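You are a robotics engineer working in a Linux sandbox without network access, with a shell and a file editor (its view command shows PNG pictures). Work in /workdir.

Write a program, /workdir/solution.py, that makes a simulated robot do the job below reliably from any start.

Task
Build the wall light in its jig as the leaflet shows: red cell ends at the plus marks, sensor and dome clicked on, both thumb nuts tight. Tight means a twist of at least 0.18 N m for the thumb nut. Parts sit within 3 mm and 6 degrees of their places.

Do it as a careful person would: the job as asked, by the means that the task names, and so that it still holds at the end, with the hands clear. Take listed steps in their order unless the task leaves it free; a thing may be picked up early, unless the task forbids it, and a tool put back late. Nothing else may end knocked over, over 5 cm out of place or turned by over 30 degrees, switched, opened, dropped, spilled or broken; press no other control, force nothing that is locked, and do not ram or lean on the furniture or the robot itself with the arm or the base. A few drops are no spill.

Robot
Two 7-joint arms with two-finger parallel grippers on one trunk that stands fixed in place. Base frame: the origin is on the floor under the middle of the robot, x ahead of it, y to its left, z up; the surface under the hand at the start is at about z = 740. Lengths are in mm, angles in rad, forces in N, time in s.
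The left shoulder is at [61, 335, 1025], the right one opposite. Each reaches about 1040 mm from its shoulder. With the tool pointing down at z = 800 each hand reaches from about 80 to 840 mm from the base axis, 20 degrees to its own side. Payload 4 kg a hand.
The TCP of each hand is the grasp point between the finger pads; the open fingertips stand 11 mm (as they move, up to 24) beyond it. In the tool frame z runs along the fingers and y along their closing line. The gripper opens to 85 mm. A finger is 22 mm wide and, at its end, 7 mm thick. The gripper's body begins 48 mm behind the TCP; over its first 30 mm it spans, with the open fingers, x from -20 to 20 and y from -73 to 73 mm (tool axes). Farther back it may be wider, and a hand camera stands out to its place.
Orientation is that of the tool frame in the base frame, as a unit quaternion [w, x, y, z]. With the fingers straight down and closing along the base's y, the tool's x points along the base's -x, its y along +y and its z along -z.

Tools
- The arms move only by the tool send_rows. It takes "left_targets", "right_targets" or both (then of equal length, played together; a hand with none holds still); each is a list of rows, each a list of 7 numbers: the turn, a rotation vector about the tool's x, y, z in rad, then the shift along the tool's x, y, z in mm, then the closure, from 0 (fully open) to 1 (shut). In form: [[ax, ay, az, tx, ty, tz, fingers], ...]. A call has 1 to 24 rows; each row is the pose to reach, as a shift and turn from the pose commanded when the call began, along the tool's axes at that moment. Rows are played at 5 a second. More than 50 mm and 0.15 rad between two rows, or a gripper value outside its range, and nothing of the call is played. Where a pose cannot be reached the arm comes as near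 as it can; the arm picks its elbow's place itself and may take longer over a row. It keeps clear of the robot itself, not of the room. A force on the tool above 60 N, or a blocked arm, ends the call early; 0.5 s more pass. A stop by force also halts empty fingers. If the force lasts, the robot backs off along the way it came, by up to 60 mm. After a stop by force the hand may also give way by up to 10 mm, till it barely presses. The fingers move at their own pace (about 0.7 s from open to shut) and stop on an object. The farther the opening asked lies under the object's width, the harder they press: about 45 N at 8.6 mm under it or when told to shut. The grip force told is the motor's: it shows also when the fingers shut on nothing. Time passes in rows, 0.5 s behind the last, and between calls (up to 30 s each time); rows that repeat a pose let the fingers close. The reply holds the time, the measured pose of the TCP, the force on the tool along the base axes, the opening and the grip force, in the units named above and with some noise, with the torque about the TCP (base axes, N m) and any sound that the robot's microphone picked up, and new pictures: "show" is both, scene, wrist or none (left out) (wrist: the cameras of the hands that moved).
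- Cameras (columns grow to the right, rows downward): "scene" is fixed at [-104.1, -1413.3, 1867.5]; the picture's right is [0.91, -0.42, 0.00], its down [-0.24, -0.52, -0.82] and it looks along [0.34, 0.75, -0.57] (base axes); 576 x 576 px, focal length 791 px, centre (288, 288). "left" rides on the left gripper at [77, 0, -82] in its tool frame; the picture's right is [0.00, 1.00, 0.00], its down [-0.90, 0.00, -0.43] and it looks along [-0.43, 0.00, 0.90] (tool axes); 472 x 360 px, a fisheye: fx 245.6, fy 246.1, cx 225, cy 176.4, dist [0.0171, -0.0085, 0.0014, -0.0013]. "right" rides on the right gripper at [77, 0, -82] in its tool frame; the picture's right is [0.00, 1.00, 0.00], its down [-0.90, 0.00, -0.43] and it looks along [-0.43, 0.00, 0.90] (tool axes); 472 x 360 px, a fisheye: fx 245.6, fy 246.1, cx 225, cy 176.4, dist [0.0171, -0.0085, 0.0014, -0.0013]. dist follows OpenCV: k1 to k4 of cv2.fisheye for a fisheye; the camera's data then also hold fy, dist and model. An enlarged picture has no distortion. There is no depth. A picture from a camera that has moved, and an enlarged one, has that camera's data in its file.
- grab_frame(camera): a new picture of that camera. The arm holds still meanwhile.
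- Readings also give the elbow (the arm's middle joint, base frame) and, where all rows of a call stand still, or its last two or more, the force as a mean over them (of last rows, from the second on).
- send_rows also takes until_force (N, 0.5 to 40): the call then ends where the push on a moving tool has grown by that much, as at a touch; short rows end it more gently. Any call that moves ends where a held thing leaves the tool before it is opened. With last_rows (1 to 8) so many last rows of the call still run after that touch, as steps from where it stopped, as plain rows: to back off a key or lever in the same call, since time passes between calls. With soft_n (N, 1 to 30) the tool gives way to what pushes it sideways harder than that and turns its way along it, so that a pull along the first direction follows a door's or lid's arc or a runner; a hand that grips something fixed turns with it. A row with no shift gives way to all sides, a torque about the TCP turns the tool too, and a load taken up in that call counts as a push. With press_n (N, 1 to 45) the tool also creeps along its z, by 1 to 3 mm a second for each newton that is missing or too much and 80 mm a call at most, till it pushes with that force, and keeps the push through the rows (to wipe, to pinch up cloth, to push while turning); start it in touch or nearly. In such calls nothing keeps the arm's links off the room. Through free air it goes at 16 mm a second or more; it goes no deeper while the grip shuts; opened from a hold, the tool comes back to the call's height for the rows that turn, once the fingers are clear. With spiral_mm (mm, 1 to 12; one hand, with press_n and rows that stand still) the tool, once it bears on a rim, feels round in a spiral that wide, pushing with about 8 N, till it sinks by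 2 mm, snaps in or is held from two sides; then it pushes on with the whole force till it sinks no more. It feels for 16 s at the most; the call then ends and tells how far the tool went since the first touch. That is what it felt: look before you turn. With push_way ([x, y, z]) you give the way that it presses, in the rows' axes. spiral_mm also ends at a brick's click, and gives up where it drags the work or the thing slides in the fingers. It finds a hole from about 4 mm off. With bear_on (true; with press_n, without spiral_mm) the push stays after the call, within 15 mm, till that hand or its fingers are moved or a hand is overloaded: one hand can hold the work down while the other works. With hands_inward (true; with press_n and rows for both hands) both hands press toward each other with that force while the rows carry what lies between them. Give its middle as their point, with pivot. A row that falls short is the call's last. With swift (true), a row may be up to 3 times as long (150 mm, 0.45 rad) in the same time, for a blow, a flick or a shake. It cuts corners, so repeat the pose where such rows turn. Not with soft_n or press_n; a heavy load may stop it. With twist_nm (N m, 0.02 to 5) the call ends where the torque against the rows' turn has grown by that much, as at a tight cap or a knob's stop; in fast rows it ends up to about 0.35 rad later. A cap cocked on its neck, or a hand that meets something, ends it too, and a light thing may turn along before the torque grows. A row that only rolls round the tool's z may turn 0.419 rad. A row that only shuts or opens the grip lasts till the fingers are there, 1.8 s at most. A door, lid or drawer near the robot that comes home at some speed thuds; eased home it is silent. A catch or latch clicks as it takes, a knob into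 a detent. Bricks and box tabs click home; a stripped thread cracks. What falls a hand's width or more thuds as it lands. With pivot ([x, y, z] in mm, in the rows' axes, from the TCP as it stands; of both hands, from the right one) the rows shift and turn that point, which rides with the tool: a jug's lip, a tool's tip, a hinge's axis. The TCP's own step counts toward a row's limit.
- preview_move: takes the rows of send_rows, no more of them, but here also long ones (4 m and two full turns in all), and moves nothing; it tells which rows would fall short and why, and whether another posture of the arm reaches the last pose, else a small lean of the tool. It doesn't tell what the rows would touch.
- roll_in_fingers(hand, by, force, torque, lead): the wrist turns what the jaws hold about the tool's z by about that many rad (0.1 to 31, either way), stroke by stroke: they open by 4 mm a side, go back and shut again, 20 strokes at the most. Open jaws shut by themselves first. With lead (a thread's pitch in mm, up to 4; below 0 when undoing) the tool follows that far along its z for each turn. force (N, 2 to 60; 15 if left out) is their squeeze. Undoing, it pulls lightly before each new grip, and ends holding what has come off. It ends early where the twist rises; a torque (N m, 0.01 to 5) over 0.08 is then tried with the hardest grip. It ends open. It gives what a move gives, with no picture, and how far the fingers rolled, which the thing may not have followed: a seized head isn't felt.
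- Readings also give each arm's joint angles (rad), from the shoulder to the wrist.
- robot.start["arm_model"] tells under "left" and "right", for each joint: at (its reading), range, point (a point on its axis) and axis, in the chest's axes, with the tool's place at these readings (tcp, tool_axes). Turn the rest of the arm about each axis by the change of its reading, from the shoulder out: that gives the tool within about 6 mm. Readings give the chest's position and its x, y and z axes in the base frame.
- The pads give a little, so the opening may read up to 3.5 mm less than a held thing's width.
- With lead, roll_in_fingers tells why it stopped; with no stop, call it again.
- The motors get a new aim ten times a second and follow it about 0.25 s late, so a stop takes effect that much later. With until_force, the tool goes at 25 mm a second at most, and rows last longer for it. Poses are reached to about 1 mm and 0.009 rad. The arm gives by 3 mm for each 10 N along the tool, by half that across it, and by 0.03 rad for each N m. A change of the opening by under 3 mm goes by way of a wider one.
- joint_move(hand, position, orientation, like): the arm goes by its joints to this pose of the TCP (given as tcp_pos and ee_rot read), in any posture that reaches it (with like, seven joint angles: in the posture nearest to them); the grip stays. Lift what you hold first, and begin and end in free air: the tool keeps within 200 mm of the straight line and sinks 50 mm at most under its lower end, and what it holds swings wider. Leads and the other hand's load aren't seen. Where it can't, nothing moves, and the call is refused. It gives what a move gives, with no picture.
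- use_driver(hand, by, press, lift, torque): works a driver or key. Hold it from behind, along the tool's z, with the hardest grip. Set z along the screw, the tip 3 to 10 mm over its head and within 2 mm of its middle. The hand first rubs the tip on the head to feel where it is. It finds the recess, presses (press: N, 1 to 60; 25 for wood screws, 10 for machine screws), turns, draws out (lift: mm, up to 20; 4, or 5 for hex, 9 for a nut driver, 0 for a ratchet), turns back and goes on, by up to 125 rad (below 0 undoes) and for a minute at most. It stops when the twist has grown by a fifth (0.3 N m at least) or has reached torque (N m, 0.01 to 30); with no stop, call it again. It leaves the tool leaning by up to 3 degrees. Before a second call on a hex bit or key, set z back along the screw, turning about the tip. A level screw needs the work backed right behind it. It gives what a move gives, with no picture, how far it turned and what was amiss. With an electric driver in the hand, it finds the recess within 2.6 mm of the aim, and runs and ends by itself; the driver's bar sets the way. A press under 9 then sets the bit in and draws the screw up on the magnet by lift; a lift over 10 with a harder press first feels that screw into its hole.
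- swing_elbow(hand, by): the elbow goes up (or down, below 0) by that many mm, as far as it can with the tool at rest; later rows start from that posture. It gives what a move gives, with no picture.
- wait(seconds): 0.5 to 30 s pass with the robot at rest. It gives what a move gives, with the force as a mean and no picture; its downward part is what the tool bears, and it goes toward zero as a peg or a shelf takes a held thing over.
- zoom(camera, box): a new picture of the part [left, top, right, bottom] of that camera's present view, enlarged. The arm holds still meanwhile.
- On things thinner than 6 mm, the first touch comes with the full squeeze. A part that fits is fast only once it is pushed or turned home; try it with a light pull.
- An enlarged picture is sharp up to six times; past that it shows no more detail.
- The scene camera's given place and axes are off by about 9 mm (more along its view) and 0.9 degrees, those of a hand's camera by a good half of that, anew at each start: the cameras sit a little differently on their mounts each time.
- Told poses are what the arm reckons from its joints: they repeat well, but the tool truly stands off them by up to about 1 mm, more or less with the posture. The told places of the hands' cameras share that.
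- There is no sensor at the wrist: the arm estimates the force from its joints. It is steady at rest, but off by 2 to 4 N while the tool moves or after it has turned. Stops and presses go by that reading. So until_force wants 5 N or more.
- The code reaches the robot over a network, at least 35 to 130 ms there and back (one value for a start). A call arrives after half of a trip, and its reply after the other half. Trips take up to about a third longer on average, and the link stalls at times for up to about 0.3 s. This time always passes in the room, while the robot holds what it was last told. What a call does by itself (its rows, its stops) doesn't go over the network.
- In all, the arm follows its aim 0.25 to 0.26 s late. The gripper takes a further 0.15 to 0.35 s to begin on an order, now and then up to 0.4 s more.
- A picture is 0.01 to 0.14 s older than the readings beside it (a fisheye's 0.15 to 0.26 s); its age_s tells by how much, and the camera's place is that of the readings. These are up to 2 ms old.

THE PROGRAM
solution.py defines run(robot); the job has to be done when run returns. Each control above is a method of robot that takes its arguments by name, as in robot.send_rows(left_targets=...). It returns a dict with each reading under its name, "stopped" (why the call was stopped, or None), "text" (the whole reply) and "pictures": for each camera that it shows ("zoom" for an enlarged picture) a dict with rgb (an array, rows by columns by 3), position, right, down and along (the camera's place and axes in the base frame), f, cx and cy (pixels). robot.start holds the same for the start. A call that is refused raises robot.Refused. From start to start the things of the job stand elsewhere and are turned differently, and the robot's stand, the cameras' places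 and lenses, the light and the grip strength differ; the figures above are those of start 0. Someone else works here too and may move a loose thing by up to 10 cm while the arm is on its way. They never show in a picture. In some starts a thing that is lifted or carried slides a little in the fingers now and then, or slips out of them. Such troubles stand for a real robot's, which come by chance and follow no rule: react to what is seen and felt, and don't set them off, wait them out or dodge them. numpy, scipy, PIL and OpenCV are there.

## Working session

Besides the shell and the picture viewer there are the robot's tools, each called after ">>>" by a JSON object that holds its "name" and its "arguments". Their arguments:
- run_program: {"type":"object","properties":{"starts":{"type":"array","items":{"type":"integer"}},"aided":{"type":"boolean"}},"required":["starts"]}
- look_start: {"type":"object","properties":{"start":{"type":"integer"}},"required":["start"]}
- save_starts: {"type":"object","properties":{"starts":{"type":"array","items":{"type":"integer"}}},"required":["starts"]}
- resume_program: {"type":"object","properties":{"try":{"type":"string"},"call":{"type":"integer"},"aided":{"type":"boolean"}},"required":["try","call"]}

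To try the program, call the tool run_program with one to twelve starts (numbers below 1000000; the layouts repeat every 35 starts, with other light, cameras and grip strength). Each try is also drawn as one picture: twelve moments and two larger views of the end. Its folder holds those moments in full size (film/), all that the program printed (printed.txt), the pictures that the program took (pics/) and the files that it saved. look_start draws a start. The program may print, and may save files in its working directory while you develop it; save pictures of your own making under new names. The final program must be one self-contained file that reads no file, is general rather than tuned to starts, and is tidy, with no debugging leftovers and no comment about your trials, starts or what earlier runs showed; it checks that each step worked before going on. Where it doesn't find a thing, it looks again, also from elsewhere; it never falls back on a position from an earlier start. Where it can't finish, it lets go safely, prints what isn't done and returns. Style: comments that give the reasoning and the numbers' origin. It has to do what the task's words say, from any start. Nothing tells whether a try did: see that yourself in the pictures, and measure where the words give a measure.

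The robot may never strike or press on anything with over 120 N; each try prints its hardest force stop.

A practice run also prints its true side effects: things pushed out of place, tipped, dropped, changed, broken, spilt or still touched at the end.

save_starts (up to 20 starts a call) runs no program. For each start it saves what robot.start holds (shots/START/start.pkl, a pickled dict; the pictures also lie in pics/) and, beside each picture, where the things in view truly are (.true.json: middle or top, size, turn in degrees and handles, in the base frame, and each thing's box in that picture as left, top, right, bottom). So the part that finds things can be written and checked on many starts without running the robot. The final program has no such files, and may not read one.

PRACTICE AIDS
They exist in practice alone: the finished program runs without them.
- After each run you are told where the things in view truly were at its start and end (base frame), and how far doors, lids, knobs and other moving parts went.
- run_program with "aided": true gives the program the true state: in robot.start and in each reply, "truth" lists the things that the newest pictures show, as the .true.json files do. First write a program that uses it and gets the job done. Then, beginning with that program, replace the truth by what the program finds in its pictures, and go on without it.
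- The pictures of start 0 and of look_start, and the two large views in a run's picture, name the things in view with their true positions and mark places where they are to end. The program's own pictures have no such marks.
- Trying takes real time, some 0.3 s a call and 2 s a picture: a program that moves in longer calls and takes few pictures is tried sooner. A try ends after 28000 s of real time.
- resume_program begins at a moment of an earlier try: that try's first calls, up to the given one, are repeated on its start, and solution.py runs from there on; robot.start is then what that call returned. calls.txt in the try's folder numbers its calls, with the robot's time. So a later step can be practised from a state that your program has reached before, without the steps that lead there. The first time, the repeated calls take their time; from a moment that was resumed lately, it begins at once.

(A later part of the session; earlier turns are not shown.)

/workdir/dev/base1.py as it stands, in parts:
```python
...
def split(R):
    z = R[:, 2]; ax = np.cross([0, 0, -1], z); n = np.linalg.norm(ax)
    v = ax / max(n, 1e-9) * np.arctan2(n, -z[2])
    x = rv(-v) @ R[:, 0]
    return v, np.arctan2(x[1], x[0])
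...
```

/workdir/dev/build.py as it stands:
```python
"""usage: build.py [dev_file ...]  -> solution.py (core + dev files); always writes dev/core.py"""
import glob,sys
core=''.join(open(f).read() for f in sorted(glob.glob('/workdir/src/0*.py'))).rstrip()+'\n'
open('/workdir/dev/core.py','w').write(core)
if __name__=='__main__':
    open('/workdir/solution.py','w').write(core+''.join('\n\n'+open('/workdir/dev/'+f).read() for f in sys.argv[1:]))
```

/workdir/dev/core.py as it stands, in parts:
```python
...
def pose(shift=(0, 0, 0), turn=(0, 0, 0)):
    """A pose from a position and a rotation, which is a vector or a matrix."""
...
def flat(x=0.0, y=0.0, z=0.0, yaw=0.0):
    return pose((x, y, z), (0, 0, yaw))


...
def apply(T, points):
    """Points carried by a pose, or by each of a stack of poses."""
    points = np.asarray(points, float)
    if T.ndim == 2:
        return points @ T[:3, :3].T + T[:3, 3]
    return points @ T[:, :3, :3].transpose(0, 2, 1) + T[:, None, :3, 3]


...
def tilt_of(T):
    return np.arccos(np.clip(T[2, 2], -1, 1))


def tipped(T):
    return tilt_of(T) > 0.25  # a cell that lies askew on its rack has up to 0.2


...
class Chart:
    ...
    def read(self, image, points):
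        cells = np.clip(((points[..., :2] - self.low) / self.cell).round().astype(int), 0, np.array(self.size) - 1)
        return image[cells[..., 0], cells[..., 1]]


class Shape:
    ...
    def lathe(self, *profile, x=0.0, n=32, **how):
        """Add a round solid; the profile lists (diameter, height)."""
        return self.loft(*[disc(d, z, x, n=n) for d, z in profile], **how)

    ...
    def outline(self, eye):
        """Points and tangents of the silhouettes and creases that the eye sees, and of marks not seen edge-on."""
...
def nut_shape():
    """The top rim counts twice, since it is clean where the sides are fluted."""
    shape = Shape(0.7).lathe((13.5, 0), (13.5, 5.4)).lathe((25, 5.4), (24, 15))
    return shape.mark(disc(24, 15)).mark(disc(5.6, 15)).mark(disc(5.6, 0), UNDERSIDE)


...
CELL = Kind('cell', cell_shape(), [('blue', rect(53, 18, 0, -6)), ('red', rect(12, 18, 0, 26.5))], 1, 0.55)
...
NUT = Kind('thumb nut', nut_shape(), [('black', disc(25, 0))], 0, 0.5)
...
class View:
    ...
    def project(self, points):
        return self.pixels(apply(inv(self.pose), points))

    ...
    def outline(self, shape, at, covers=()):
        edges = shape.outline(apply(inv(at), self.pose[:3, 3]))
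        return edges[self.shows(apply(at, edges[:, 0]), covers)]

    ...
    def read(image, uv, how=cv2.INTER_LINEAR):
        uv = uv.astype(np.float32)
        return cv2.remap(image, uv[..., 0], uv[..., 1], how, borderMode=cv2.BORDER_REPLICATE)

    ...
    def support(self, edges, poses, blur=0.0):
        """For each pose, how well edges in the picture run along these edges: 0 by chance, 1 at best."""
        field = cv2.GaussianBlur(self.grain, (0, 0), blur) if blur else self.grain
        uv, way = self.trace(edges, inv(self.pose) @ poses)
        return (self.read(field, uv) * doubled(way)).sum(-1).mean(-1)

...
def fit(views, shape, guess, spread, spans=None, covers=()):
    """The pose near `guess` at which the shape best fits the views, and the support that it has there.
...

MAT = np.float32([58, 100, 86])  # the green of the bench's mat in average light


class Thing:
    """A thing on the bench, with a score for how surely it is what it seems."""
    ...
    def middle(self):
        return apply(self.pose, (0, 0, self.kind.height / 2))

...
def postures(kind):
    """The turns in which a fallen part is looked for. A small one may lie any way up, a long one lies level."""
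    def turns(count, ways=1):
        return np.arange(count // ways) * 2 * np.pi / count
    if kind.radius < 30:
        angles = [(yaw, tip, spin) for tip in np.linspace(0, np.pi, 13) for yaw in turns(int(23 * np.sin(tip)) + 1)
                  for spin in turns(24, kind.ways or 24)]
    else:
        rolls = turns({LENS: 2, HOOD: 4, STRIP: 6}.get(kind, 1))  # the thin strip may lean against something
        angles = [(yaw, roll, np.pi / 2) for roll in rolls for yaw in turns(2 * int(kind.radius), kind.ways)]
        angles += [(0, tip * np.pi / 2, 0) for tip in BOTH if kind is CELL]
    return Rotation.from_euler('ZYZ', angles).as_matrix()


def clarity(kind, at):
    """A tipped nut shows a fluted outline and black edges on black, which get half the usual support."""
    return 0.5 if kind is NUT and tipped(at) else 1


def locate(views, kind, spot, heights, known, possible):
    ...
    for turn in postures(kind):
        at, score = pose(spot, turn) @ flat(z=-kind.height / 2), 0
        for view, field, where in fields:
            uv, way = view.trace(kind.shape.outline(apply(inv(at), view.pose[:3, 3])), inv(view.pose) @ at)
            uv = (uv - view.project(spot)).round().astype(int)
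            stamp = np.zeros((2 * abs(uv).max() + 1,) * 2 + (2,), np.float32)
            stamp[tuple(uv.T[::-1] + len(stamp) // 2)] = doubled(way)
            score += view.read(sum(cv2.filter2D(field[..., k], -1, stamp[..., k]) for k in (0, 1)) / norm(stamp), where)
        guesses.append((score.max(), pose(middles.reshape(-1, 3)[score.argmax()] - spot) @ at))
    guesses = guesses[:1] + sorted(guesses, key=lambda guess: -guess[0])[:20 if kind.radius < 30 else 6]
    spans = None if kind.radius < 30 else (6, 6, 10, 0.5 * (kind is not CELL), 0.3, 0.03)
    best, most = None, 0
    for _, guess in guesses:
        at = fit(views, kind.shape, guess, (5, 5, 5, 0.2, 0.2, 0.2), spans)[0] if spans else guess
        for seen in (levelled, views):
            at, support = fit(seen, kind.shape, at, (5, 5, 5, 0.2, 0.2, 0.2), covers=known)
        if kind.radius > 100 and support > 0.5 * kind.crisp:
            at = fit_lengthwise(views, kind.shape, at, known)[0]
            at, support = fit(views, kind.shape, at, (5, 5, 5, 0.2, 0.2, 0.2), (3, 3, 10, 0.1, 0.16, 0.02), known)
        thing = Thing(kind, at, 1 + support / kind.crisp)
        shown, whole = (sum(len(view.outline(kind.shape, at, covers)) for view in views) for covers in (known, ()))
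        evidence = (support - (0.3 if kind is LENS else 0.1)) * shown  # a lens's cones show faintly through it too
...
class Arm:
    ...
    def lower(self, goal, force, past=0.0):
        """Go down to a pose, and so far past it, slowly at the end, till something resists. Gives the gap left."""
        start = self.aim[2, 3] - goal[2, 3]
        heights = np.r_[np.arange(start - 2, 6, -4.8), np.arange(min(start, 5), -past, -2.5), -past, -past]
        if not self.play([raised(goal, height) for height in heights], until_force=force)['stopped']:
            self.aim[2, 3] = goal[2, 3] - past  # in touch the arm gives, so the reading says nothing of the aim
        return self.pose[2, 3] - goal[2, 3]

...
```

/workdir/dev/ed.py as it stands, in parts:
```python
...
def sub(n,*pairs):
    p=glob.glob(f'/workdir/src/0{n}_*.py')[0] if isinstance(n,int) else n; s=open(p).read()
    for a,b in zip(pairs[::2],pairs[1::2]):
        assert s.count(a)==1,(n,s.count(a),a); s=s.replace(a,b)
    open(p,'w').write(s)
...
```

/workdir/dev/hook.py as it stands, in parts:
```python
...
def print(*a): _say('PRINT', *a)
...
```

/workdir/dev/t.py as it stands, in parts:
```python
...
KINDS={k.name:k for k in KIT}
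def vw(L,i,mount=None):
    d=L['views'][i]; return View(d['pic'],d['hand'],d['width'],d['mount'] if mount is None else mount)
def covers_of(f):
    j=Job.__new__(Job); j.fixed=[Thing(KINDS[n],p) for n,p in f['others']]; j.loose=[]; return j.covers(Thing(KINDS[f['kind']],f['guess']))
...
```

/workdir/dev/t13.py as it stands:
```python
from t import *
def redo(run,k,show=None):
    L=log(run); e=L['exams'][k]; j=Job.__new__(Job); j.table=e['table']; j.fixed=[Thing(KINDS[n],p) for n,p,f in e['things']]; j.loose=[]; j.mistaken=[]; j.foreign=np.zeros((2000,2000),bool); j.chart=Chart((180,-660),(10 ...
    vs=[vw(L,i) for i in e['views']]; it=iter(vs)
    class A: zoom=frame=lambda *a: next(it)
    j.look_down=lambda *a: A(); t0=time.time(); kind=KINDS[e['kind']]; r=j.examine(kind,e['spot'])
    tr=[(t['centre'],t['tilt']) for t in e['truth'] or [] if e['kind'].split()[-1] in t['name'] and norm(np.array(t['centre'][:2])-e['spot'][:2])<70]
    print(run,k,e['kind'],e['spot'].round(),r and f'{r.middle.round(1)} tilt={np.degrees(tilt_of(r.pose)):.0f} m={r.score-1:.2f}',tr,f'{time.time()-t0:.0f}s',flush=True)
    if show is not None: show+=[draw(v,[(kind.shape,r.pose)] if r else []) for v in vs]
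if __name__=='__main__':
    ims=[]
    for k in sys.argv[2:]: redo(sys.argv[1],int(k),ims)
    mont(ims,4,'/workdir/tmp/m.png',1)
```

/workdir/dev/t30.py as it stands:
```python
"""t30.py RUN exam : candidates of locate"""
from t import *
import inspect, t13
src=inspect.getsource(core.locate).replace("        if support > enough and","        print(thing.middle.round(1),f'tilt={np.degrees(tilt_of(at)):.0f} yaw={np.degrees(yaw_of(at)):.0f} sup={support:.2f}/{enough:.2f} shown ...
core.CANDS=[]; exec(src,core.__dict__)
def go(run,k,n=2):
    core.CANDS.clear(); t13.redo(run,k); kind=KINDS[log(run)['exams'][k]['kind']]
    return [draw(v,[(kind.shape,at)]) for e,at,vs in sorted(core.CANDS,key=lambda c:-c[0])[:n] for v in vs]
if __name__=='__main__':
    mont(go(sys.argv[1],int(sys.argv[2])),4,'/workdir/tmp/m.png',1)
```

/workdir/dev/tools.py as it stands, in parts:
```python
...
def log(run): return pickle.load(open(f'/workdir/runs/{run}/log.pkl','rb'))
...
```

View /workdir/tmp/m.png

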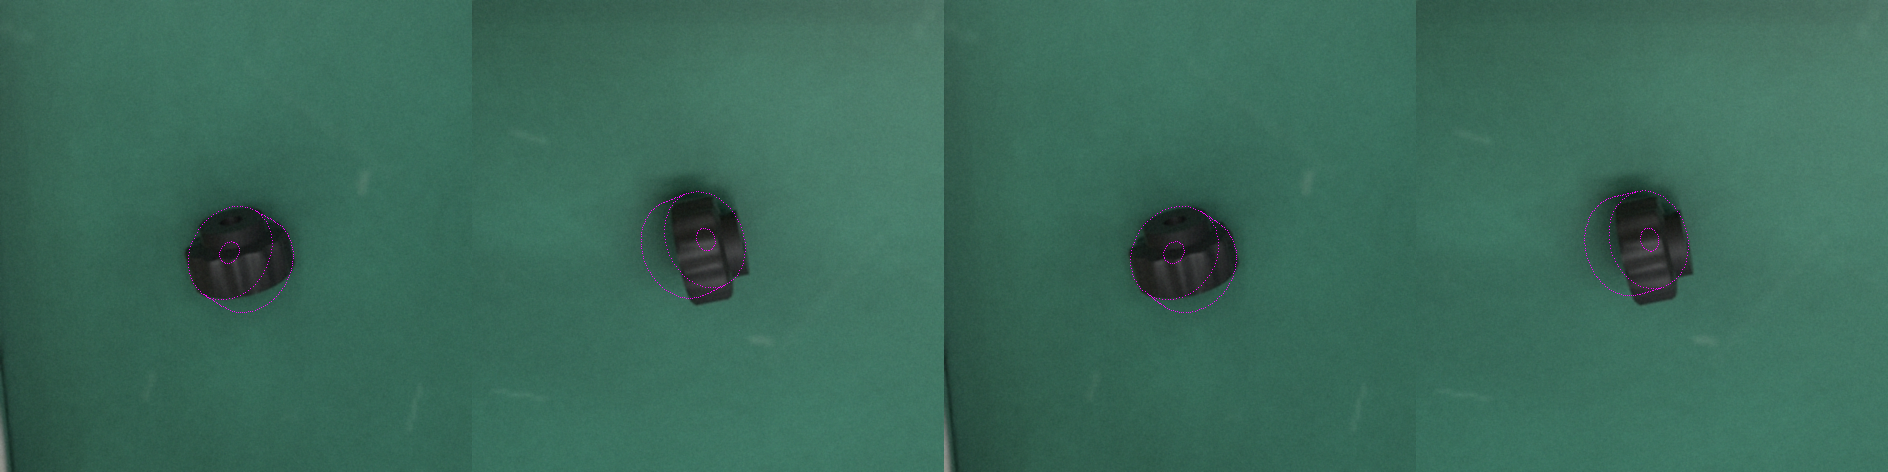

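```bash
cd /workdir/dev; cat t.py; cat > t40.py <<'E'
from t import *
L=log('048_start42'); e=L['exams'][11]; vs=[vw(L,i) for i in e['views']]
res=[]
for yaw in np.arange(24)*np.pi/12:
    g=pose((425,2,752.5),Rotation.from_euler('ZY',(yaw,np.pi/2)).as_matrix())@flat(z=-7.5)
    at,s=fit(vs,NUT.shape,g,(5,5,5,.2,.2,.2),(6,6,6,0,0,0))
    res.append((s,at)); print(round(np.degrees(yaw)),round(s,2),Thing(NUT,at).middle.round(1),round(np.degrees(tilt_of(at))))
s,at=max(res,key=lambda r:r[0])
import pickle; pickle.dump(at,open('/workdir/tmp/nut_side.pkl','wb'))
ims=[]
for v in vs:
    uv=v.project(Thing(NUT,at).middle).round().astype(int)
    raw=(np.clip(v.rgb/255,0,1)**0.6*255).astype(np.uint8)[uv[1]-80:uv[1]+80,uv[0]-80:uv[0]+80]
    big=cv2.resize(raw,None,fx=5,fy=5,interpolation=cv2.INTER_CUBIC)
    for p in v.project(apply(at,v.outline(NUT.shape,at)[:,0])):
        q=((p-uv+80+0.5)*5-0.5).round().astype(int); cv2.circle(big,q.tolist(),1,(255,0,255),-1)
    ims.append(big)
from PIL import Image
Image.fromarray(np.hstack(ims)).save('/workdir/tmp/m.png')
E
python t40.py
```

```text
import build
from core import *
import core, pickle, time, sys, json
from tools import log, truth, mont
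np.set_printoptions(suppress=True, precision=3, linewidth=200)
S12=(0,1,3,6,9,10,13,18,23,26,27,32)
def oldview(d,m=None): return View(d,pose(d['tp'],d['tR']),d['w'],NOM if m is None else m)
def draw(v,items,scale=1,crop=None):
    im=cv2.resize(np.ascontiguousarray(v.rgb[:,:,::-1]).astype(np.uint8),None,fx=scale,fy=scale,interpolation=cv2.INTER_CUBIC)
    for k,(sh,at,*cov) in enumerate(items):
        e=v.outline(sh,at,*cov)
        for u in (v.project(apply(at,e[:,0]))+.5)*scale-.5:
            if 0<=u[0]<im.shape[1]-1 and 0<=u[1]<im.shape[0]-1: im[int(round(u[1])),int(round(u[0]))]=[(255,0,255),(0,255,255),(0,0,255)][k%3]
    return im
NOM=pose([77,0,-82],Rotation.from_matrix(np.array([[0,1,0],[-.903,0,-.43],[-.43,0,.903]]).T).as_matrix())
def padfix(d): return mount_from_pads(oldview(d))
KINDS={k.name:k for k in KIT}
def vw(L,i,mount=None):
    d=L['views'][i]; return View(d['pic'],d['hand'],d['width'],d['mount'] if mount is None else mount)
def covers_of(f):
    j=Job.__new__(Job); j.fixed=[Thing(KINDS[n],p) for n,p in f['others']]; j.loose=[]; return j.covers(Thing(KINDS[f['kind']],f['guess']))
def showviews(run,ids,cols=4,scale=1,out='/workdir/tmp/m.png',marks=True):
    L=log(run); ims=[]
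    for i in ids: ims.append(draw(vw(L,i),[(KINDS[f['kind']].shape,f['at'],covers_of(f)) for f in L['fits'] if f['view']==i and marks],scale))
    mont(ims,cols,out,1,[str(i) for i in ids])
class Replay:
    class Refused(Exception): pass
    def __init__(s,run): L=log(run); s.start=L['start']; s.calls=list(L['calls'])
    def __getattr__(s,n):
        def g(**k):
            m,_,r=s.calls.pop(0); assert m==n,(m,n); return r
        return g
0 0.11 [426.7   5.1 744.7] 92
15 0.18 [418.8   2.5 745.4] 87
30 0.11 [419.9  -0.3 747.8] 89
45 0.09 [421.9  -3.8 757.4] 90
60 0.06 [427.3   6.  756.5] 91
75 0.06 [423.6  -2.1 752. ] 89
90 0.14 [426.2  -2.1 754.1] 89
105 0.32 [424.9  -1.3 751.7] 89
120 0.1 [426.1  -1.1 744.8] 89
135 0.09 [426.2   0.1 746.5] 90
150 0.08 [429.8   2.8 744.6] 89
165 0.08 [429.3   1.7 744.2] 90
180 0.11 [420.    2.5 755.9] 90
195 0.14 [428.5   4.  750.5] 92
210 0.1 [425.2  -2.  753. ] 88
225 0.09 [425.6  -4.5 748.4] 91
240 0.07 [426.    5.1 750.4] 89
255 0.08 [424.5   3.  751.6] 90
270 0.15 [423.4   2.4 747.3] 86
285 0.31 [423.8   3.7 751.6] 90
300 0.14 [423.9   2.5 747.3] 89
315 0.12 [422.5   3.6 750.5] 89
330 0.08 [428.1   0.9 746.3] 90
345 0.1 [427.7   1.3 752.3] 91
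```

View /workdir/tmp/m.png

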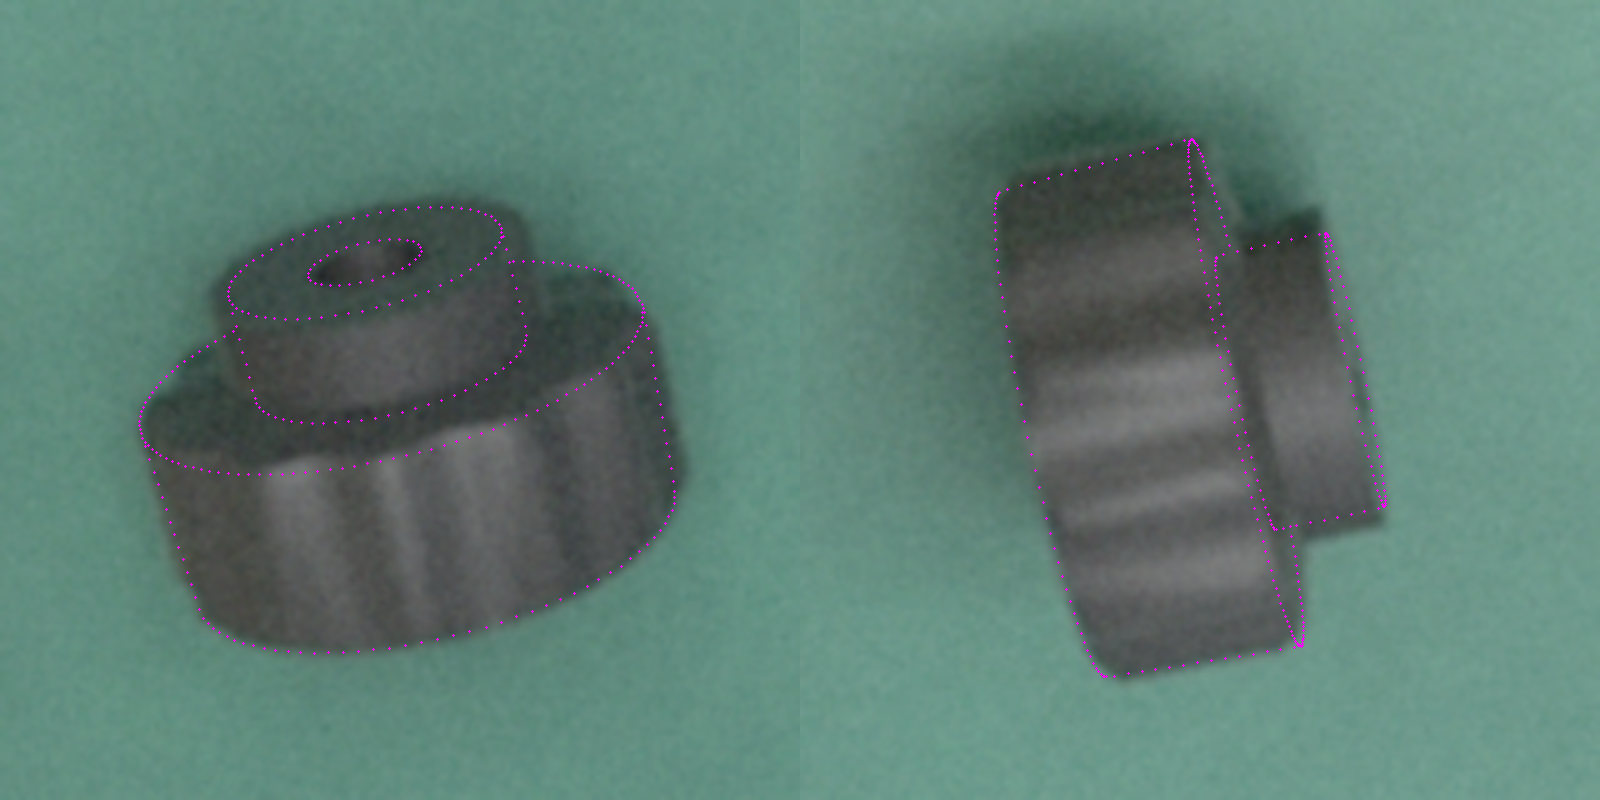

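```bash
cd /workdir/dev; cp -r ../src ../src_v2_048; cat ed.py t32.py; PYTHONPATH=. python - <<'E'
from ed import *
sub(2,"lathe((13.5, 0), (13.5, 5.4))","lathe((15.6, 0), (15.6, 5.4))")
sub(4,"        guesses.append((score.max(), pose(","        score *= middles[..., 2] - spot[2] + apply(at, kind.corners)[:, 2].min() > heights[0] - 5  # not sunk in the bench\n        guesses.append((score.max(), pose(")
E
for k in 9 10 11; do python t30.py 048_start42 $k; done
```

```text
import glob
def sub(n,*pairs):
    p=glob.glob(f'/workdir/src/0{n}_*.py')[0] if isinstance(n,int) else n; s=open(p).read()
    for a,b in zip(pairs[::2],pairs[1::2]):
        assert s.count(a)==1,(n,s.count(a),a); s=s.replace(a,b)
    open(p,'w').write(s)
def between(n,a,b,new):
    p=glob.glob(f'/workdir/src/0{n}_*.py')[0]; s=open(p).read()
    assert s.count(a)==1,(n,a); i=s.index(a); j=s.index(b,i+1) if b else len(s)
    open(p,'w').write(s[:i]+new+s[j:])
"""replay all exams of runs, print those that differ from the logged result"""
from t import *
import glob,io,contextlib,t13
for pat in sys.argv[1:]:
  for d in sorted(glob.glob(f'/workdir/runs/{pat}')):
    run=d.split('/')[-1]; L=log(run); t13.log=lambda r: L; same=0
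    for k,e in enumerate(L.get('exams',[])[:16]):
        got=[]; ex=Job.examine
        Job.examine=lambda *a: (got.append(ex(*a)),got[-1])[1]
        s=io.StringIO()
        with contextlib.redirect_stdout(s): t13.redo(run,k)
        Job.examine=ex; r=got[0]; old=None if e['at'] is None else Thing(KINDS[e['kind']],e['at'])
        if (r is None)!=(old is None) or r and (norm(r.middle-old.middle)>2 or abs(tilt_of(r.pose)-tilt_of(old.pose))>0.15):
            print(s.getvalue().strip(),'WAS',old and f'{old.middle.round(1)} tilt={np.degrees(tilt_of(old.pose)):.0f}',flush=True)
        else: same+=1
    print(run,'same',same,flush=True)
[521.9 269.  746. ] tilt=10 yaw=4 sup=0.17/0.35 shown=603/632 ev=40 True True
[522.3 271.3 742.9] tilt=158 yaw=-56 sup=0.12/0.17 shown=399/676 ev=9 False True
[523.6 270.6 746.1] tilt=177 yaw=-179 sup=0.15/0.17 shown=553/679 ev=29 True True
[522.3 274.3 749.8] tilt=151 yaw=-59 sup=0.15/0.17 shown=630/663 ev=31 True True
[524.5 270.9 746.5] tilt=170 yaw=-119 sup=0.14/0.17 shown=562/684 ev=25 True True
[523.7 270.1 745.4] tilt=147 yaw=-32 sup=0.14/0.17 shown=502/662 ev=21 False True
[522.5 273.  750.7] tilt=134 yaw=-73 sup=0.15/0.17 shown=626/658 ev=29 True True
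[522.3 274.3 749.8] tilt=151 yaw=-89 sup=0.15/0.17 shown=628/661 ev=32 True True
[522.4 273.8 750. ] tilt=138 yaw=-51 sup=0.14/0.17 shown=617/659 ev=26 True True
[521.9 270.9 744.5] tilt=15 yaw=-63 sup=0.12/0.17 shown=576/632 ev=14 False True
[522.  270.3 747.4] tilt=14 yaw=-6 sup=0.15/0.35 shown=577/636 ev=27 True True
[522.6 271.8 744.1] tilt=26 yaw=-87 sup=0.17/0.17 shown=585/638 ev=40 False True
[521.2 276.8 748.6] tilt=45 yaw=-64 sup=0.13/0.17 shown=651/663 ev=20 True True
[523.  270.5 745.1] tilt=173 yaw=-2 sup=0.15/0.17 shown=539/674 ev=27 True True
[522.4 269.7 749.2] tilt=163 yaw=60 sup=0.14/0.17 shown=594/671 ev=24 True True
[519.8 265.3 749.6] tilt=18 yaw=68 sup=0.21/0.17 shown=602/636 ev=64 True True
[521.9 271.  744.9] tilt=18 yaw=-121 sup=0.15/0.17 shown=594/632 ev=32 False True
[518.7 276.8 744.3] tilt=58 yaw=-44 sup=0.19/0.17 shown=470/669 ev=41 False True
[520.6 276.6 746.5] tilt=36 yaw=-58 sup=0.12/0.17 shown=623/652 ev=13 True True
[521.9 269.  746. ] tilt=10 yaw=4 sup=0.17/0.35 shown=603/632 ev=40 True True
[522.8 270.4 744.8] tilt=177 yaw=177 sup=0.13/0.17 shown=545/674 ev=15 True True
048_start42 9 thumb nut [527. 264. 740.] [519.8 265.3 749.6] tilt=18 m=0.41 [] 2s
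[520.  268.6 754. ] tilt=5 yaw=3 sup=0.24/0.35 shown=632/632 ev=85 True True
[520.1 266.9 755.8] tilt=173 yaw=-59 sup=0.18/0.17 shown=651/665 ev=52 True True
[520.1 264.8 750.2] tilt=21 yaw=65 sup=0.23/0.17 shown=634/640 ev=82 True True
[519.5 268.2 758.6] tilt=178 yaw=180 sup=0.19/0.17 shown=667/677 ev=63 True True
[519.  268.4 754.5] tilt=17 yaw=-15 sup=0.26/0.17 shown=646/652 ev=105 True True
[519.  267.5 753.3] tilt=26 yaw=1 sup=0.23/0.17 shown=632/632 ev=79 True True
[519.3 268.4 754.2] tilt=13 yaw=-55 sup=0.27/0.35 shown=626/636 ev=109 True True
[518.4 267.  751.3] tilt=39 yaw=-21 sup=0.22/0.17 shown=650/650 ev=77 True True
[519.7 266.3 756.9] tilt=159 yaw=-120 sup=0.19/0.17 shown=675/675 ev=57 True True
[520.  268.6 754. ] tilt=5 yaw=3 sup=0.24/0.35 shown=632/632 ev=85 True True
[520.  266.5 754.2] tilt=154 yaw=77 sup=0.16/0.17 shown=658/666 ev=40 True True
[518.6 266.5 751. ] tilt=38 yaw=-2 sup=0.23/0.17 shown=639/650 ev=84 True True
[520.2 267.2 756.3] tilt=170 yaw=-6 sup=0.20/0.17 shown=648/648 ev=62 True True
[520.4 268.5 758.7] tilt=157 yaw=36 sup=0.21/0.17 shown=665/665 ev=73 True True
[519.  268.1 754.4] tilt=21 yaw=16 sup=0.25/0.17 shown=636/636 ev=93 True True
[520.1 264.7 750. ] tilt=22 yaw=63 sup=0.24/0.17 shown=625/632 ev=91 True True
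[519.3 276.9 744.4] tilt=49 yaw=-41 sup=0.19/0.17 shown=508/667 ev=44 False True
[518.3 268.2 755.9] tilt=38 yaw=23 sup=0.22/0.17 shown=644/644 ev=78 True True
[521.5 273.4 746.8] tilt=133 yaw=-51 sup=0.13/0.17 shown=552/660 ev=18 False False
[521.2 276.6 745.9] tilt=48 yaw=-63 sup=0.18/0.17 shown=559/664 ev=47 False True
[520.5 266.3 753.1] tilt=150 yaw=62 sup=0.17/0.17 shown=656/674 ev=49 True True
048_start42 10 thumb nut [487. 263. 740.] [519.  268.4 754.5] tilt=17 m=0.53 [] 2s
[424.3   4.3 742.9] tilt=19 yaw=-4 sup=0.21/0.17 shown=636/636 ev=73 False True
[423.8   3.  744.3] tilt=173 yaw=-180 sup=0.20/0.17 shown=674/674 ev=66 False True
[422.9   4.8 745.5] tilt=52 yaw=-37 sup=0.24/0.17 shown=632/632 ev=91 False True
[424.    3.1 746.4] tilt=160 yaw=-62 sup=0.17/0.17 shown=668/668 ev=48 False True
[423.7   4.1 743.9] tilt=22 yaw=-61 sup=0.22/0.17 shown=640/640 ev=79 False True
[424.4   2.6 748.6] tilt=26 yaw=-119 sup=0.19/0.17 shown=636/636 ev=60 True True
[424.5   3.1 747.3] tilt=171 yaw=59 sup=0.16/0.17 shown=668/668 ev=43 True True
[424.3   4.3 742.9] tilt=19 yaw=-4 sup=0.21/0.17 shown=636/636 ev=73 False True
[424.    2.5 742.9] tilt=174 yaw=119 sup=0.18/0.17 shown=684/684 ev=57 False True
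[424.4   3.4 746.1] tilt=163 yaw=-124 sup=0.14/0.17 shown=654/654 ev=24 False True
[424.8   3.1 745.7] tilt=167 yaw=179 sup=0.17/0.17 shown=675/675 ev=46 False True
[423.6   3.6 748.1] tilt=37 yaw=-89 sup=0.17/0.17 shown=632/632 ev=45 True True
[423.7   3.9 749.8] tilt=49 yaw=-64 sup=0.22/0.17 shown=642/642 ev=75 True True
[423.    3.2 749.3] tilt=40 yaw=-33 sup=0.18/0.17 shown=632/632 ev=51 True True
[422.9   4.7 745.5] tilt=52 yaw=-19 sup=0.24/0.17 shown=632/632 ev=91 False True
[423.8   3.9 744.4] tilt=23 yaw=-2 sup=0.25/0.17 shown=632/632 ev=97 False True
[424.4   2.9 747.6] tilt=162 yaw=2 sup=0.20/0.17 shown=669/669 ev=64 True True
[424.9  -1.3 751.7] tilt=89 yaw=43 sup=0.38/0.17 shown=604/604 ev=169 True True
[423.4   4.2 748.8] tilt=49 yaw=-84 sup=0.22/0.17 shown=650/650 ev=79 True True
[424.2   3.8 749.7] tilt=51 yaw=-108 sup=0.21/0.17 shown=657/657 ev=70 True True
[423.    4.9 745.1] tilt=51 yaw=-62 sup=0.25/0.17 shown=632/632 ev=92 False True
048_start42 11 thumb nut [425.  -1. 748.] [424.9  -1.3 751.7] tilt=89 m=0.76 [] 2s
```

```bash
cd /workdir/dev; PYTHONPATH=. python - <<'E'
from ed import *
sub(4,"""    guesses = guesses[:1] + sorted(guesses, key=lambda guess: -guess[0])[:20 if kind.radius < 30 else 6]
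    spans = None if kind.radius < 30 else (6, 6, 10, 0.5 * (kind is not CELL), 0.3, 0.03)
    best, most = None, 0
    for _, guess in guesses:
""","""    ranked = [at for _, at in sorted(guesses, key=lambda guess: -guess[0])]
    if kind.radius < 30:  # a round outline matches more by chance than an angular one, so each tilt gets its turn
        guesses, spans = [at for tip in TIPS for at in [at for at in ranked if abs(tilt_of(at) - tip) < 0.1][:3]], None
    else:
        guesses, spans = [guesses[0][1], *ranked[:6]], (6, 6, 10, 0.5 * (kind is not CELL), 0.3, 0.03)
    best, most = None, 0
    for guess in guesses:
""","for tip in np.linspace(0, np.pi, 13) for yaw","for tip in TIPS for yaw",
"# the green of the bench's mat in average light\n","# the green of the bench's mat in average light\nTIPS = np.linspace(0, np.pi, 13)  # tilts that are tried: the edges pull a fit in from half such a step\n")
E
cat > t41.py <<'E'
"""replay all exams of one kind"""
from t import *
import glob,t13,os
kind=sys.argv[1]
for d in sorted(glob.glob('/workdir/runs/0[234]*')):
    run=d.split('/')[-1]
    if not os.path.exists(d+'/log.pkl') or not os.path.exists(d+'/out.txt') or 'examine' not in open(d+'/out.txt').read().lower() and 'exam' not in open(d+'/out.txt').read().lower(): continue
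    try: L=log(run)
    except Exception as e: continue
    t13.log=lambda r: L
    for k,e in enumerate(L.get('exams',[])[:30]):
        if kind in e['kind']:
            old=None if e['at'] is None else Thing(KINDS[e['kind']],e['at'])
            print('WAS',old and f'{old.middle.round(1)} tilt={np.degrees(tilt_of(old.pose)):.0f}',end=' | ')
            try: t13.redo(run,k)
            except Exception as x: print('ERR',x)
E
grep -n -i "exam" hook.py | head; timeout 550 python t41.py nut
```

```text
44:def _exam(r, b, job, kind, spot):
46:    _say(f'EXAMINE#{len(_X)-1} v{len(_V)-1} {kind.name} {spot.round()} ->', r and f'{r.middle.round(1)} tilt={np.degrees(tilt_of(r.pose)):.0f} m={r.score-1:.2f}', f'cpu={_time.process_time()-b:.0f}')
47:_wrap(Job, 'examine', _exam, lambda *a: _time.process_time())
73:        _say('END real', round(_time.time() - t0), 'cpu', round(_time.process_time())); _pk.dump(dict(views=_V, fits=_F, snaps=_S, calls=_R, start=robot.start, exams=_X), open('log.pkl', 'wb'))
WAS [589.8 247.3 747.5] tilt=0 | 020_start0 2 thumb nut [590. 247. 747.] [589.9 247.4 747.5] tilt=0 m=0.77 [] 2s
WAS [ 563.3 -227.8  750.3] tilt=1 | 020_start21 0 thumb nut [ 564. -227.  747.] [ 563.3 -227.8  747.5] tilt=0 m=1.13 [] 2s
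WAS [ 571.3 -332.2  747.5] tilt=0 | 020_start26 4 thumb nut [ 570. -334.  748.] [ 571.3 -332.3  747.5] tilt=0 m=0.77 [] 2s
WAS [ 571.8 -332.   747.5] tilt=0 | 020_start26 5 thumb nut [ 572. -331.  747.] [ 571.8 -332.1  747.5] tilt=0 m=0.97 [] 2s
WAS [ 571.7 -332.3  747.5] tilt=0 | 020_start26 6 thumb nut [ 570. -333.  747.] [ 571.7 -332.3  747.5] tilt=0 m=0.82 [] 2s
WAS [ 571.5 -332.4  747.5] tilt=0 | 020_start26 7 thumb nut [ 572. -332.  747.] [ 571.5 -332.4  747.5] tilt=0 m=0.89 [] 2s
WAS [756.1 536.6 747.5] tilt=0 | 020_start26 8 thumb nut [757. 537. 748.] [756.  537.1 747.5] tilt=0 m=0.77 [] 2s
WAS None | 025_start2 17 thumb nut [413.   2. 748.] None [] 3s
WAS None | 025_start2 18 thumb nut [532.  15. 746.] None [] 3s
WAS None | 025_start2 19 thumb nut [532. -35. 746.] None [] 3s
WAS None | 025_start2 20 thumb nut [532.  65. 746.] None [] 3s
WAS None | 025_start2 21 thumb nut [532. 115. 746.] None [] 3s
WAS None | 025_start2 22 thumb nut [532. 165. 746.] None [] 3s
WAS None | 025_start2 23 thumb nut [532. 215. 746.] [536.6 223.9 800.4] tilt=37 m=0.39 [] 3s
WAS None | 025_start2 24 thumb nut [ 598. -592.  748.] [ 606.9 -583.2  753.9] tilt=94 m=0.52 [] 2s
WAS None | 025_start2 25 thumb nut [ 599. -662.  748.] None [] 2s
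WAS None | 025_start2 26 thumb nut [ 660. -654.  748.] None [] 2s
WAS None | 031_start25 6 thumb nut [ 542. -187.  748.] [ 542.1 -187.2  752.9] tilt=89 m=0.68 [] 3s
WAS None | 031_start25 7 thumb nut [ 533. -136.  816.] None [] 3s
WAS None | 031_start25 8 thumb nut [ 529. -161.  816.] [ 542.  -186.9  752.7] tilt=90 m=0.70 [] 3s
WAS None | 031_start25 9 thumb nut [533. -85. 746.] None [] 2s
WAS None | 031_start25 10 thumb nut [533. -35. 746.] None [] 3s
WAS None | 031_start25 11 thumb nut [533.  15. 746.] None [] 3s
WAS None | 031_start25 12 thumb nut [533.  65. 746.] None [([533.0, 118.0, 808.0], 0)] 3s
WAS None | 031_start25 13 thumb nut [533. 115. 746.] None [([533.0, 118.0, 808.0], 0)] 3s
WAS None | 031_start25 14 thumb nut [715.   0. 748.] None [] 3s
WAS [683.5 330.1 747.5] tilt=0 | 031_start33 7 thumb nut [683. 330. 747.] [683.3 330.1 747.5] tilt=0 m=0.94 [] 2s
WAS [ 542.2 -187.6  755.1] tilt=90 | 039_start25 0 thumb nut [ 534. -187.  748.] [ 541.5 -187.5  754.5] tilt=90 m=0.69 [([541.0, -187.0, 753.0], 90)] 3s
WAS [ 541.5 -187.5  753.1] tilt=90 | 039_start25 1 thumb nut [ 539. -187.  748.] [ 541.5 -187.5  754.1] tilt=90 m=0.90 [] 3s
WAS [ 541.8 -186.7  753.3] tilt=91 | 039_start25 2 thumb nut [ 546. -188.  748.] [ 542.  -186.9  752.5] tilt=89 m=0.79 [] 3s
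WAS [525.5  55.9 805.8] tilt=25 | 046_start35 7 thumb nut [532.  67. 828.] [525.5  55.9 805.9] tilt=25 m=1.09 [] 3s
WAS [616.3 185.8 747. ] tilt=177 | 046_start39 7 thumb nut [617. 186. 748.] [616.3 185.9 747.2] tilt=177 m=0.75 [([615.0, 185.0, 747.0], 180)] 2s
WAS None | 046_start42 5 thumb nut [581.  60. 748.] None [] 3s
WAS None | 046_start42 6 thumb nut [581.  25. 748.] None [] 3s
WAS None | 046_start42 7 thumb nut [581. 134. 748.] None [] 3s
WAS None | 046_start42 8 thumb nut [531. 116. 828.] None [] 3s
WAS None | 046_start42 9 thumb nut [549. 162. 812.] None [] 3s
WAS None | 046_start42 10 thumb nut [707. 182. 748.] None [] 2s
WAS None | 046_start42 11 thumb nut [710.  19. 748.] None [] 3s
WAS None | 046_start42 12 thumb nut [531.  64. 746.] None [] 3s
WAS None | 046_start42 13 thumb nut [531.  14. 746.] None [] 3s
WAS None | 046_start42 14 thumb nut [531. -36. 746.] None [] 3s
WAS None | 046_start42 15 thumb nut [531. -86. 746.] None [] 3s
WAS None | 046_start42 16 thumb nut [ 531. -136.  746.] None [] 3s
WAS [595.8 143.4 750.8] tilt=29 | 046_start53 7 thumb nut [595. 136. 748.] [595.8 143.4 750.8] tilt=29 m=1.03 [] 2s
WAS [ 538.8 -154.4  747.5] tilt=0 | 046_start66 2 thumb nut [ 540. -155.  748.] [ 538.8 -154.4  747.5] tilt=0 m=1.05 [] 2s
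WAS None | 048_start42 0 thumb nut [716. 187. 748.] None [] 2s
WAS None | 048_start42 1 thumb nut [530. 114. 746.] None [] 3s
WAS None | 048_start42 2 thumb nut [531.  64. 746.] None [] 3s
WAS None | 048_start42 3 thumb nut [531.  14. 746.] None [] 3s
WAS None | 048_start42 4 thumb nut [531. -36. 746.] None [] 3s
WAS None | 048_start42 5 thumb nut [531. -86. 746.] None [] 3s
WAS None | 048_start42 6 thumb nut [ 531. -136.  746.] None [] 3s
WAS None | 048_start42 7 thumb nut [527. 219. 740.] None [] 2s
WAS None | 048_start42 8 thumb nut [487. 218. 740.] None [] 2s
WAS None | 048_start42 9 thumb nut [527. 264. 740.] [520.4 264.  754.5] tilt=90 m=0.83 [] 2s
WAS [519.  268.4 754.5] tilt=17 | 048_start42 10 thumb nut [487. 263. 740.] [520.5 264.1 754. ] tilt=90 m=0.81 [] 2s
WAS None | 048_start42 11 thumb nut [425.  -1. 748.] [424.9  -1.3 751.7] tilt=89 m=0.76 [] 3s
WAS None | 048_start42 12 thumb nut [531.  14. 746.] None [] 3s
WAS None | 048_start42 13 thumb nut [531. -36. 746.] None [] 3s
WAS None | 048_start42 14 thumb nut [531.  64. 746.] None [] 3s
WAS None | 048_start42 15 thumb nut [531. -86. 746.] None [] 3s
WAS None | 048_start42 16 thumb nut [530. 114. 746.] None [] 3s
WAS None | 048_start42 17 thumb nut [ 531. -136.  746.] None [] 3s
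WAS None | 048_start42 18 thumb nut [527. 219. 740.] None [] 2s
WAS None | 048_start42 19 thumb nut [487. 218. 740.] None [] 2s
WAS None | 048_start42 20 thumb nut [527. 264. 740.] None [] 2s
WAS None | 048_start42 21 thumb nut [487. 263. 740.] None [] 2s
WAS None | 048_start42 22 thumb nut [527. 309. 740.] None [] 2s
WAS None | 048_start42 23 thumb nut [487. 308. 740.] None [] 2s
```

```bash
cd /workdir/dev; PYTHONPATH=. python - <<'E'
from ed import *
sub(4,'''which get half the usual support."""
    return 0.5 if''','''which get less than the usual support."""
    return 0.75 if''')
E
python t13.py 025_start2 23; cat > t42.py <<'E'
from t import *
for run in ('039_start25','046_start35','046_start39','046_start53'):
    L=log(run)
    for f in L['fits']:
        if f['kind']=='thumb nut' and tipped(f['guess']):
            v=vw(L,f['view']); at,s=fit([v],NUT.shape,f['guess'],(2,2,2,.03,.03,.03),(3,3,3,0,0,0),covers_of(f))
            print(run,f['view'],round(np.degrees(tilt_of(at))),round(s,2),{k:f[k] for k in f if k in('support','s')})
E
python t42.py
```

```text
025_start2 23 thumb nut [532. 215. 746.] None [] 3s
039_start25 6 90 0.46 {}
039_start25 10 90 0.28 {}
039_start25 14 92 0.28 {}
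046_start35 141 25 0.58 {}
046_start39 146 177 0.25 {}
046_start53 142 29 0.56 {}
```

View /workdir/tmp/m.png

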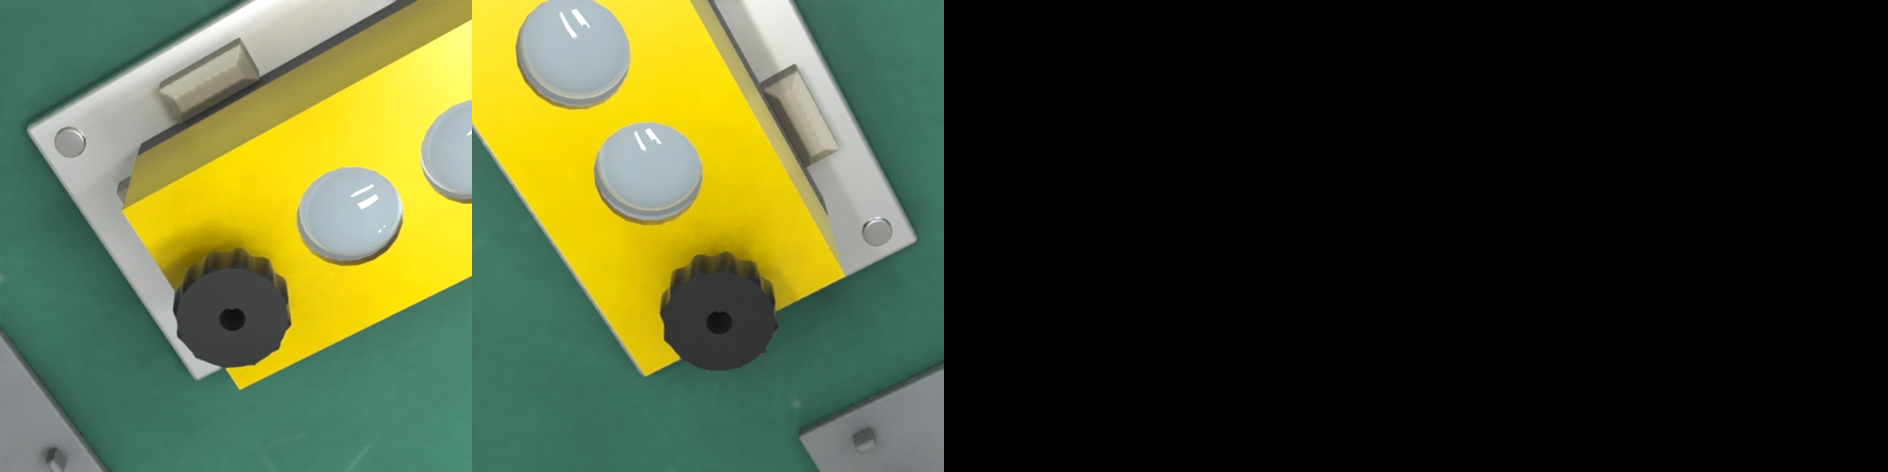

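```bash
cd /workdir/dev; PYTHONPATH=. python - <<'E'
from ed import *
sub(4,"return 0.75 if","return 0.65 if")
E
python -c "import build"; sed -i 's/        got=\[\]; ex=Job.examine/        if KINDS[e["kind"]].radius>float(__import__("os").environ.get("R",999)) or "nut" in e["kind"]: continue\n        got=[]; ex=Job.examine/' t32.py; (R=60 timeout 560 python t32.py '046*' > /workdir/tmp/a.txt 2>&1 &) ; sleep 3; R=60 timeout 550 python t32.py '04[0-5]*' '039*' '031*' > /workdir/tmp/b.txt 2>&1; cat /workdir/tmp/a.txt /workdir/tmp/b.txt
```

```text
Traceback (most recent call last):
  File "/workdir/dev/t32.py", line 6, in <module>
    run=d.split('/')[-1]; L=log(run); t13.log=lambda r: L; same=0
                            ~~~^^^^^
  File "/workdir/dev/tools.py", line 42, in log
    def log(run): return pickle.load(open(f'/workdir/runs/{run}/log.pkl','rb'))
                                     ~~~~^^^^^^^^^^^^^^^^^^^^^^^^^^^^^^^^^^^^^
FileNotFoundError: [Errno 2] No such file or directory: '/workdir/runs/040_start40/log.pkl'
```

```bash
cd /workdir/dev; sed -i "s#    run=d.split('/')\[-1\]; L=log#    if not __import__('os').path.exists(d+'/log.pkl'): continue\n    run=d.split('/')[-1]; L=log#" t32.py; R=60 timeout 500 python t32.py '04[0-5]*' '039*' '031*' > /workdir/tmp/b.txt 2>&1; cat /workdir/tmp/a.txt /workdir/tmp/b.txt
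```

```text
046_start35 same 7
046_start39 6 dome [ 508. -173.  749.] [ 507.7 -173.7  749.4] tilt=0 m=0.73 [([508.0, -173.0, 749.0], 0)] 2s WAS [ 507.5 -174.5  749.1] tilt=13
046_start39 same 4
046_start42 same 2
046_start48 1 sensor [651. 114. 748.] [652.6 112.2 752.8] tilt=32 m=1.07 [([651.0, 111.0, 750.0], 147)] 8s WAS [651.  111.5 750.1] tilt=148
046_start48 2 sensor [468.  50. 748.] [466.6  50.5 749.3] tilt=86 m=1.06 [([466.0, 48.0, 750.0], 90)] 8s WAS [468.3  47.6 752.4] tilt=94
046_start48 same 1
046_start53 same 5
046_start56 same 2
046_start61 same 12
046_start66 same 2
039_start25 same 0
031_start24 same 16
031_start25 same 6
031_start28 11 lens [ 631. -208.  745.] [ 633.2 -208.9  755.5] tilt=155 m=0.74 [([630.0, -208.0, 748.0], 26)] 9s WAS [ 629.6 -208.2  747.9] tilt=26
031_start28 same 15
031_start29 same 2
031_start3 7 lens [634. 174. 748.] [583.  204.9 785.6] tilt=0 m=0.71 [([583.0, 205.0, 786.0], 0)] 7s WAS None
031_start3 8 lens [585. 205. 785.] [582.7 204.8 784.8] tilt=1 m=0.68 [([583.0, 205.0, 786.0], 0)] 8s WAS None
031_start3 same 13
```

```bash
cd /workdir/dev; cat build.py; python t30.py 046_start48 1 | sort -t= -k6 -n -r | head -12; python t30.py 031_start28 11
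```

```text
"""usage: build.py [dev_file ...]  -> solution.py (core + dev files); always writes dev/core.py"""
import glob,sys
core=''.join(open(f).read() for f in sorted(glob.glob('/workdir/src/0*.py'))).rstrip()+'\n'
open('/workdir/dev/core.py','w').write(core)
if __name__=='__main__':
    open('/workdir/solution.py','w').write(core+''.join('\n\n'+open('/workdir/dev/'+f).read() for f in sys.argv[1:]))
[652.6 112.2 752.8] tilt=32 yaw=22 sup=0.48/0.34 shown=510/570 ev=194 True True
[651.  111.8 749.5] tilt=142 yaw=-66 sup=0.52/0.34 shown=401/456 ev=168 True True
[651.  111.6 750.2] tilt=148 yaw=21 sup=0.52/0.34 shown=398/456 ev=168 True True
[651.  111.6 750.2] tilt=147 yaw=21 sup=0.52/0.34 shown=398/456 ev=167 True True
[650.7 112.6 750. ] tilt=148 yaw=-68 sup=0.51/0.34 shown=411/456 ev=167 True True
[652.5 112.5 752.8] tilt=33 yaw=113 sup=0.41/0.34 shown=513/571 ev=158 True True
[652.3 113.  752.7] tilt=32 yaw=25 sup=0.40/0.34 shown=527/572 ev=157 True True
[651.  111.8 749.6] tilt=142 yaw=22 sup=0.47/0.34 shown=399/456 ev=149 True True
[652.6 112.8 751.8] tilt=39 yaw=22 sup=0.39/0.34 shown=518/572 ev=148 True True
[651.1 112.5 748. ] tilt=155 yaw=-68 sup=0.45/0.34 shown=404/456 ev=142 True True
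[649.  112.1 751.5] tilt=65 yaw=-167 sup=0.36/0.34 shown=526/554 ev=138 True True
[652.8 112.7 752.2] tilt=38 yaw=22 sup=0.37/0.34 shown=513/570 ev=137 True True
[ 643.3 -182.6  773.9] tilt=3 yaw=89 sup=0.09/0.36 shown=542/595 ev=-114 True False
[ 633.2 -208.9  755.5] tilt=155 yaw=-100 sup=0.45/0.36 shown=1134/1183 ev=166 True True
[ 633.2 -208.9  755.5] tilt=155 yaw=-100 sup=0.45/0.36 shown=1134/1183 ev=166 True True
[ 633.2 -208.9  755.6] tilt=155 yaw=-100 sup=0.43/0.36 shown=1134/1183 ev=146 True True
[ 643.3 -182.6  773.9] tilt=3 yaw=89 sup=0.09/0.36 shown=542/595 ev=-114 True False
[ 640.7 -212.5  760.8] tilt=13 yaw=-92 sup=0.07/0.36 shown=360/595 ev=-84 True False
[ 631.7 -207.4  744.2] tilt=154 yaw=-102 sup=0.24/0.36 shown=1027/1187 ev=-62 False True
031_start28 11 lens [ 631. -208.  745.] [ 633.2 -208.9  755.5] tilt=155 m=0.74 [([630.0, -208.0, 748.0], 26)] 10s
```

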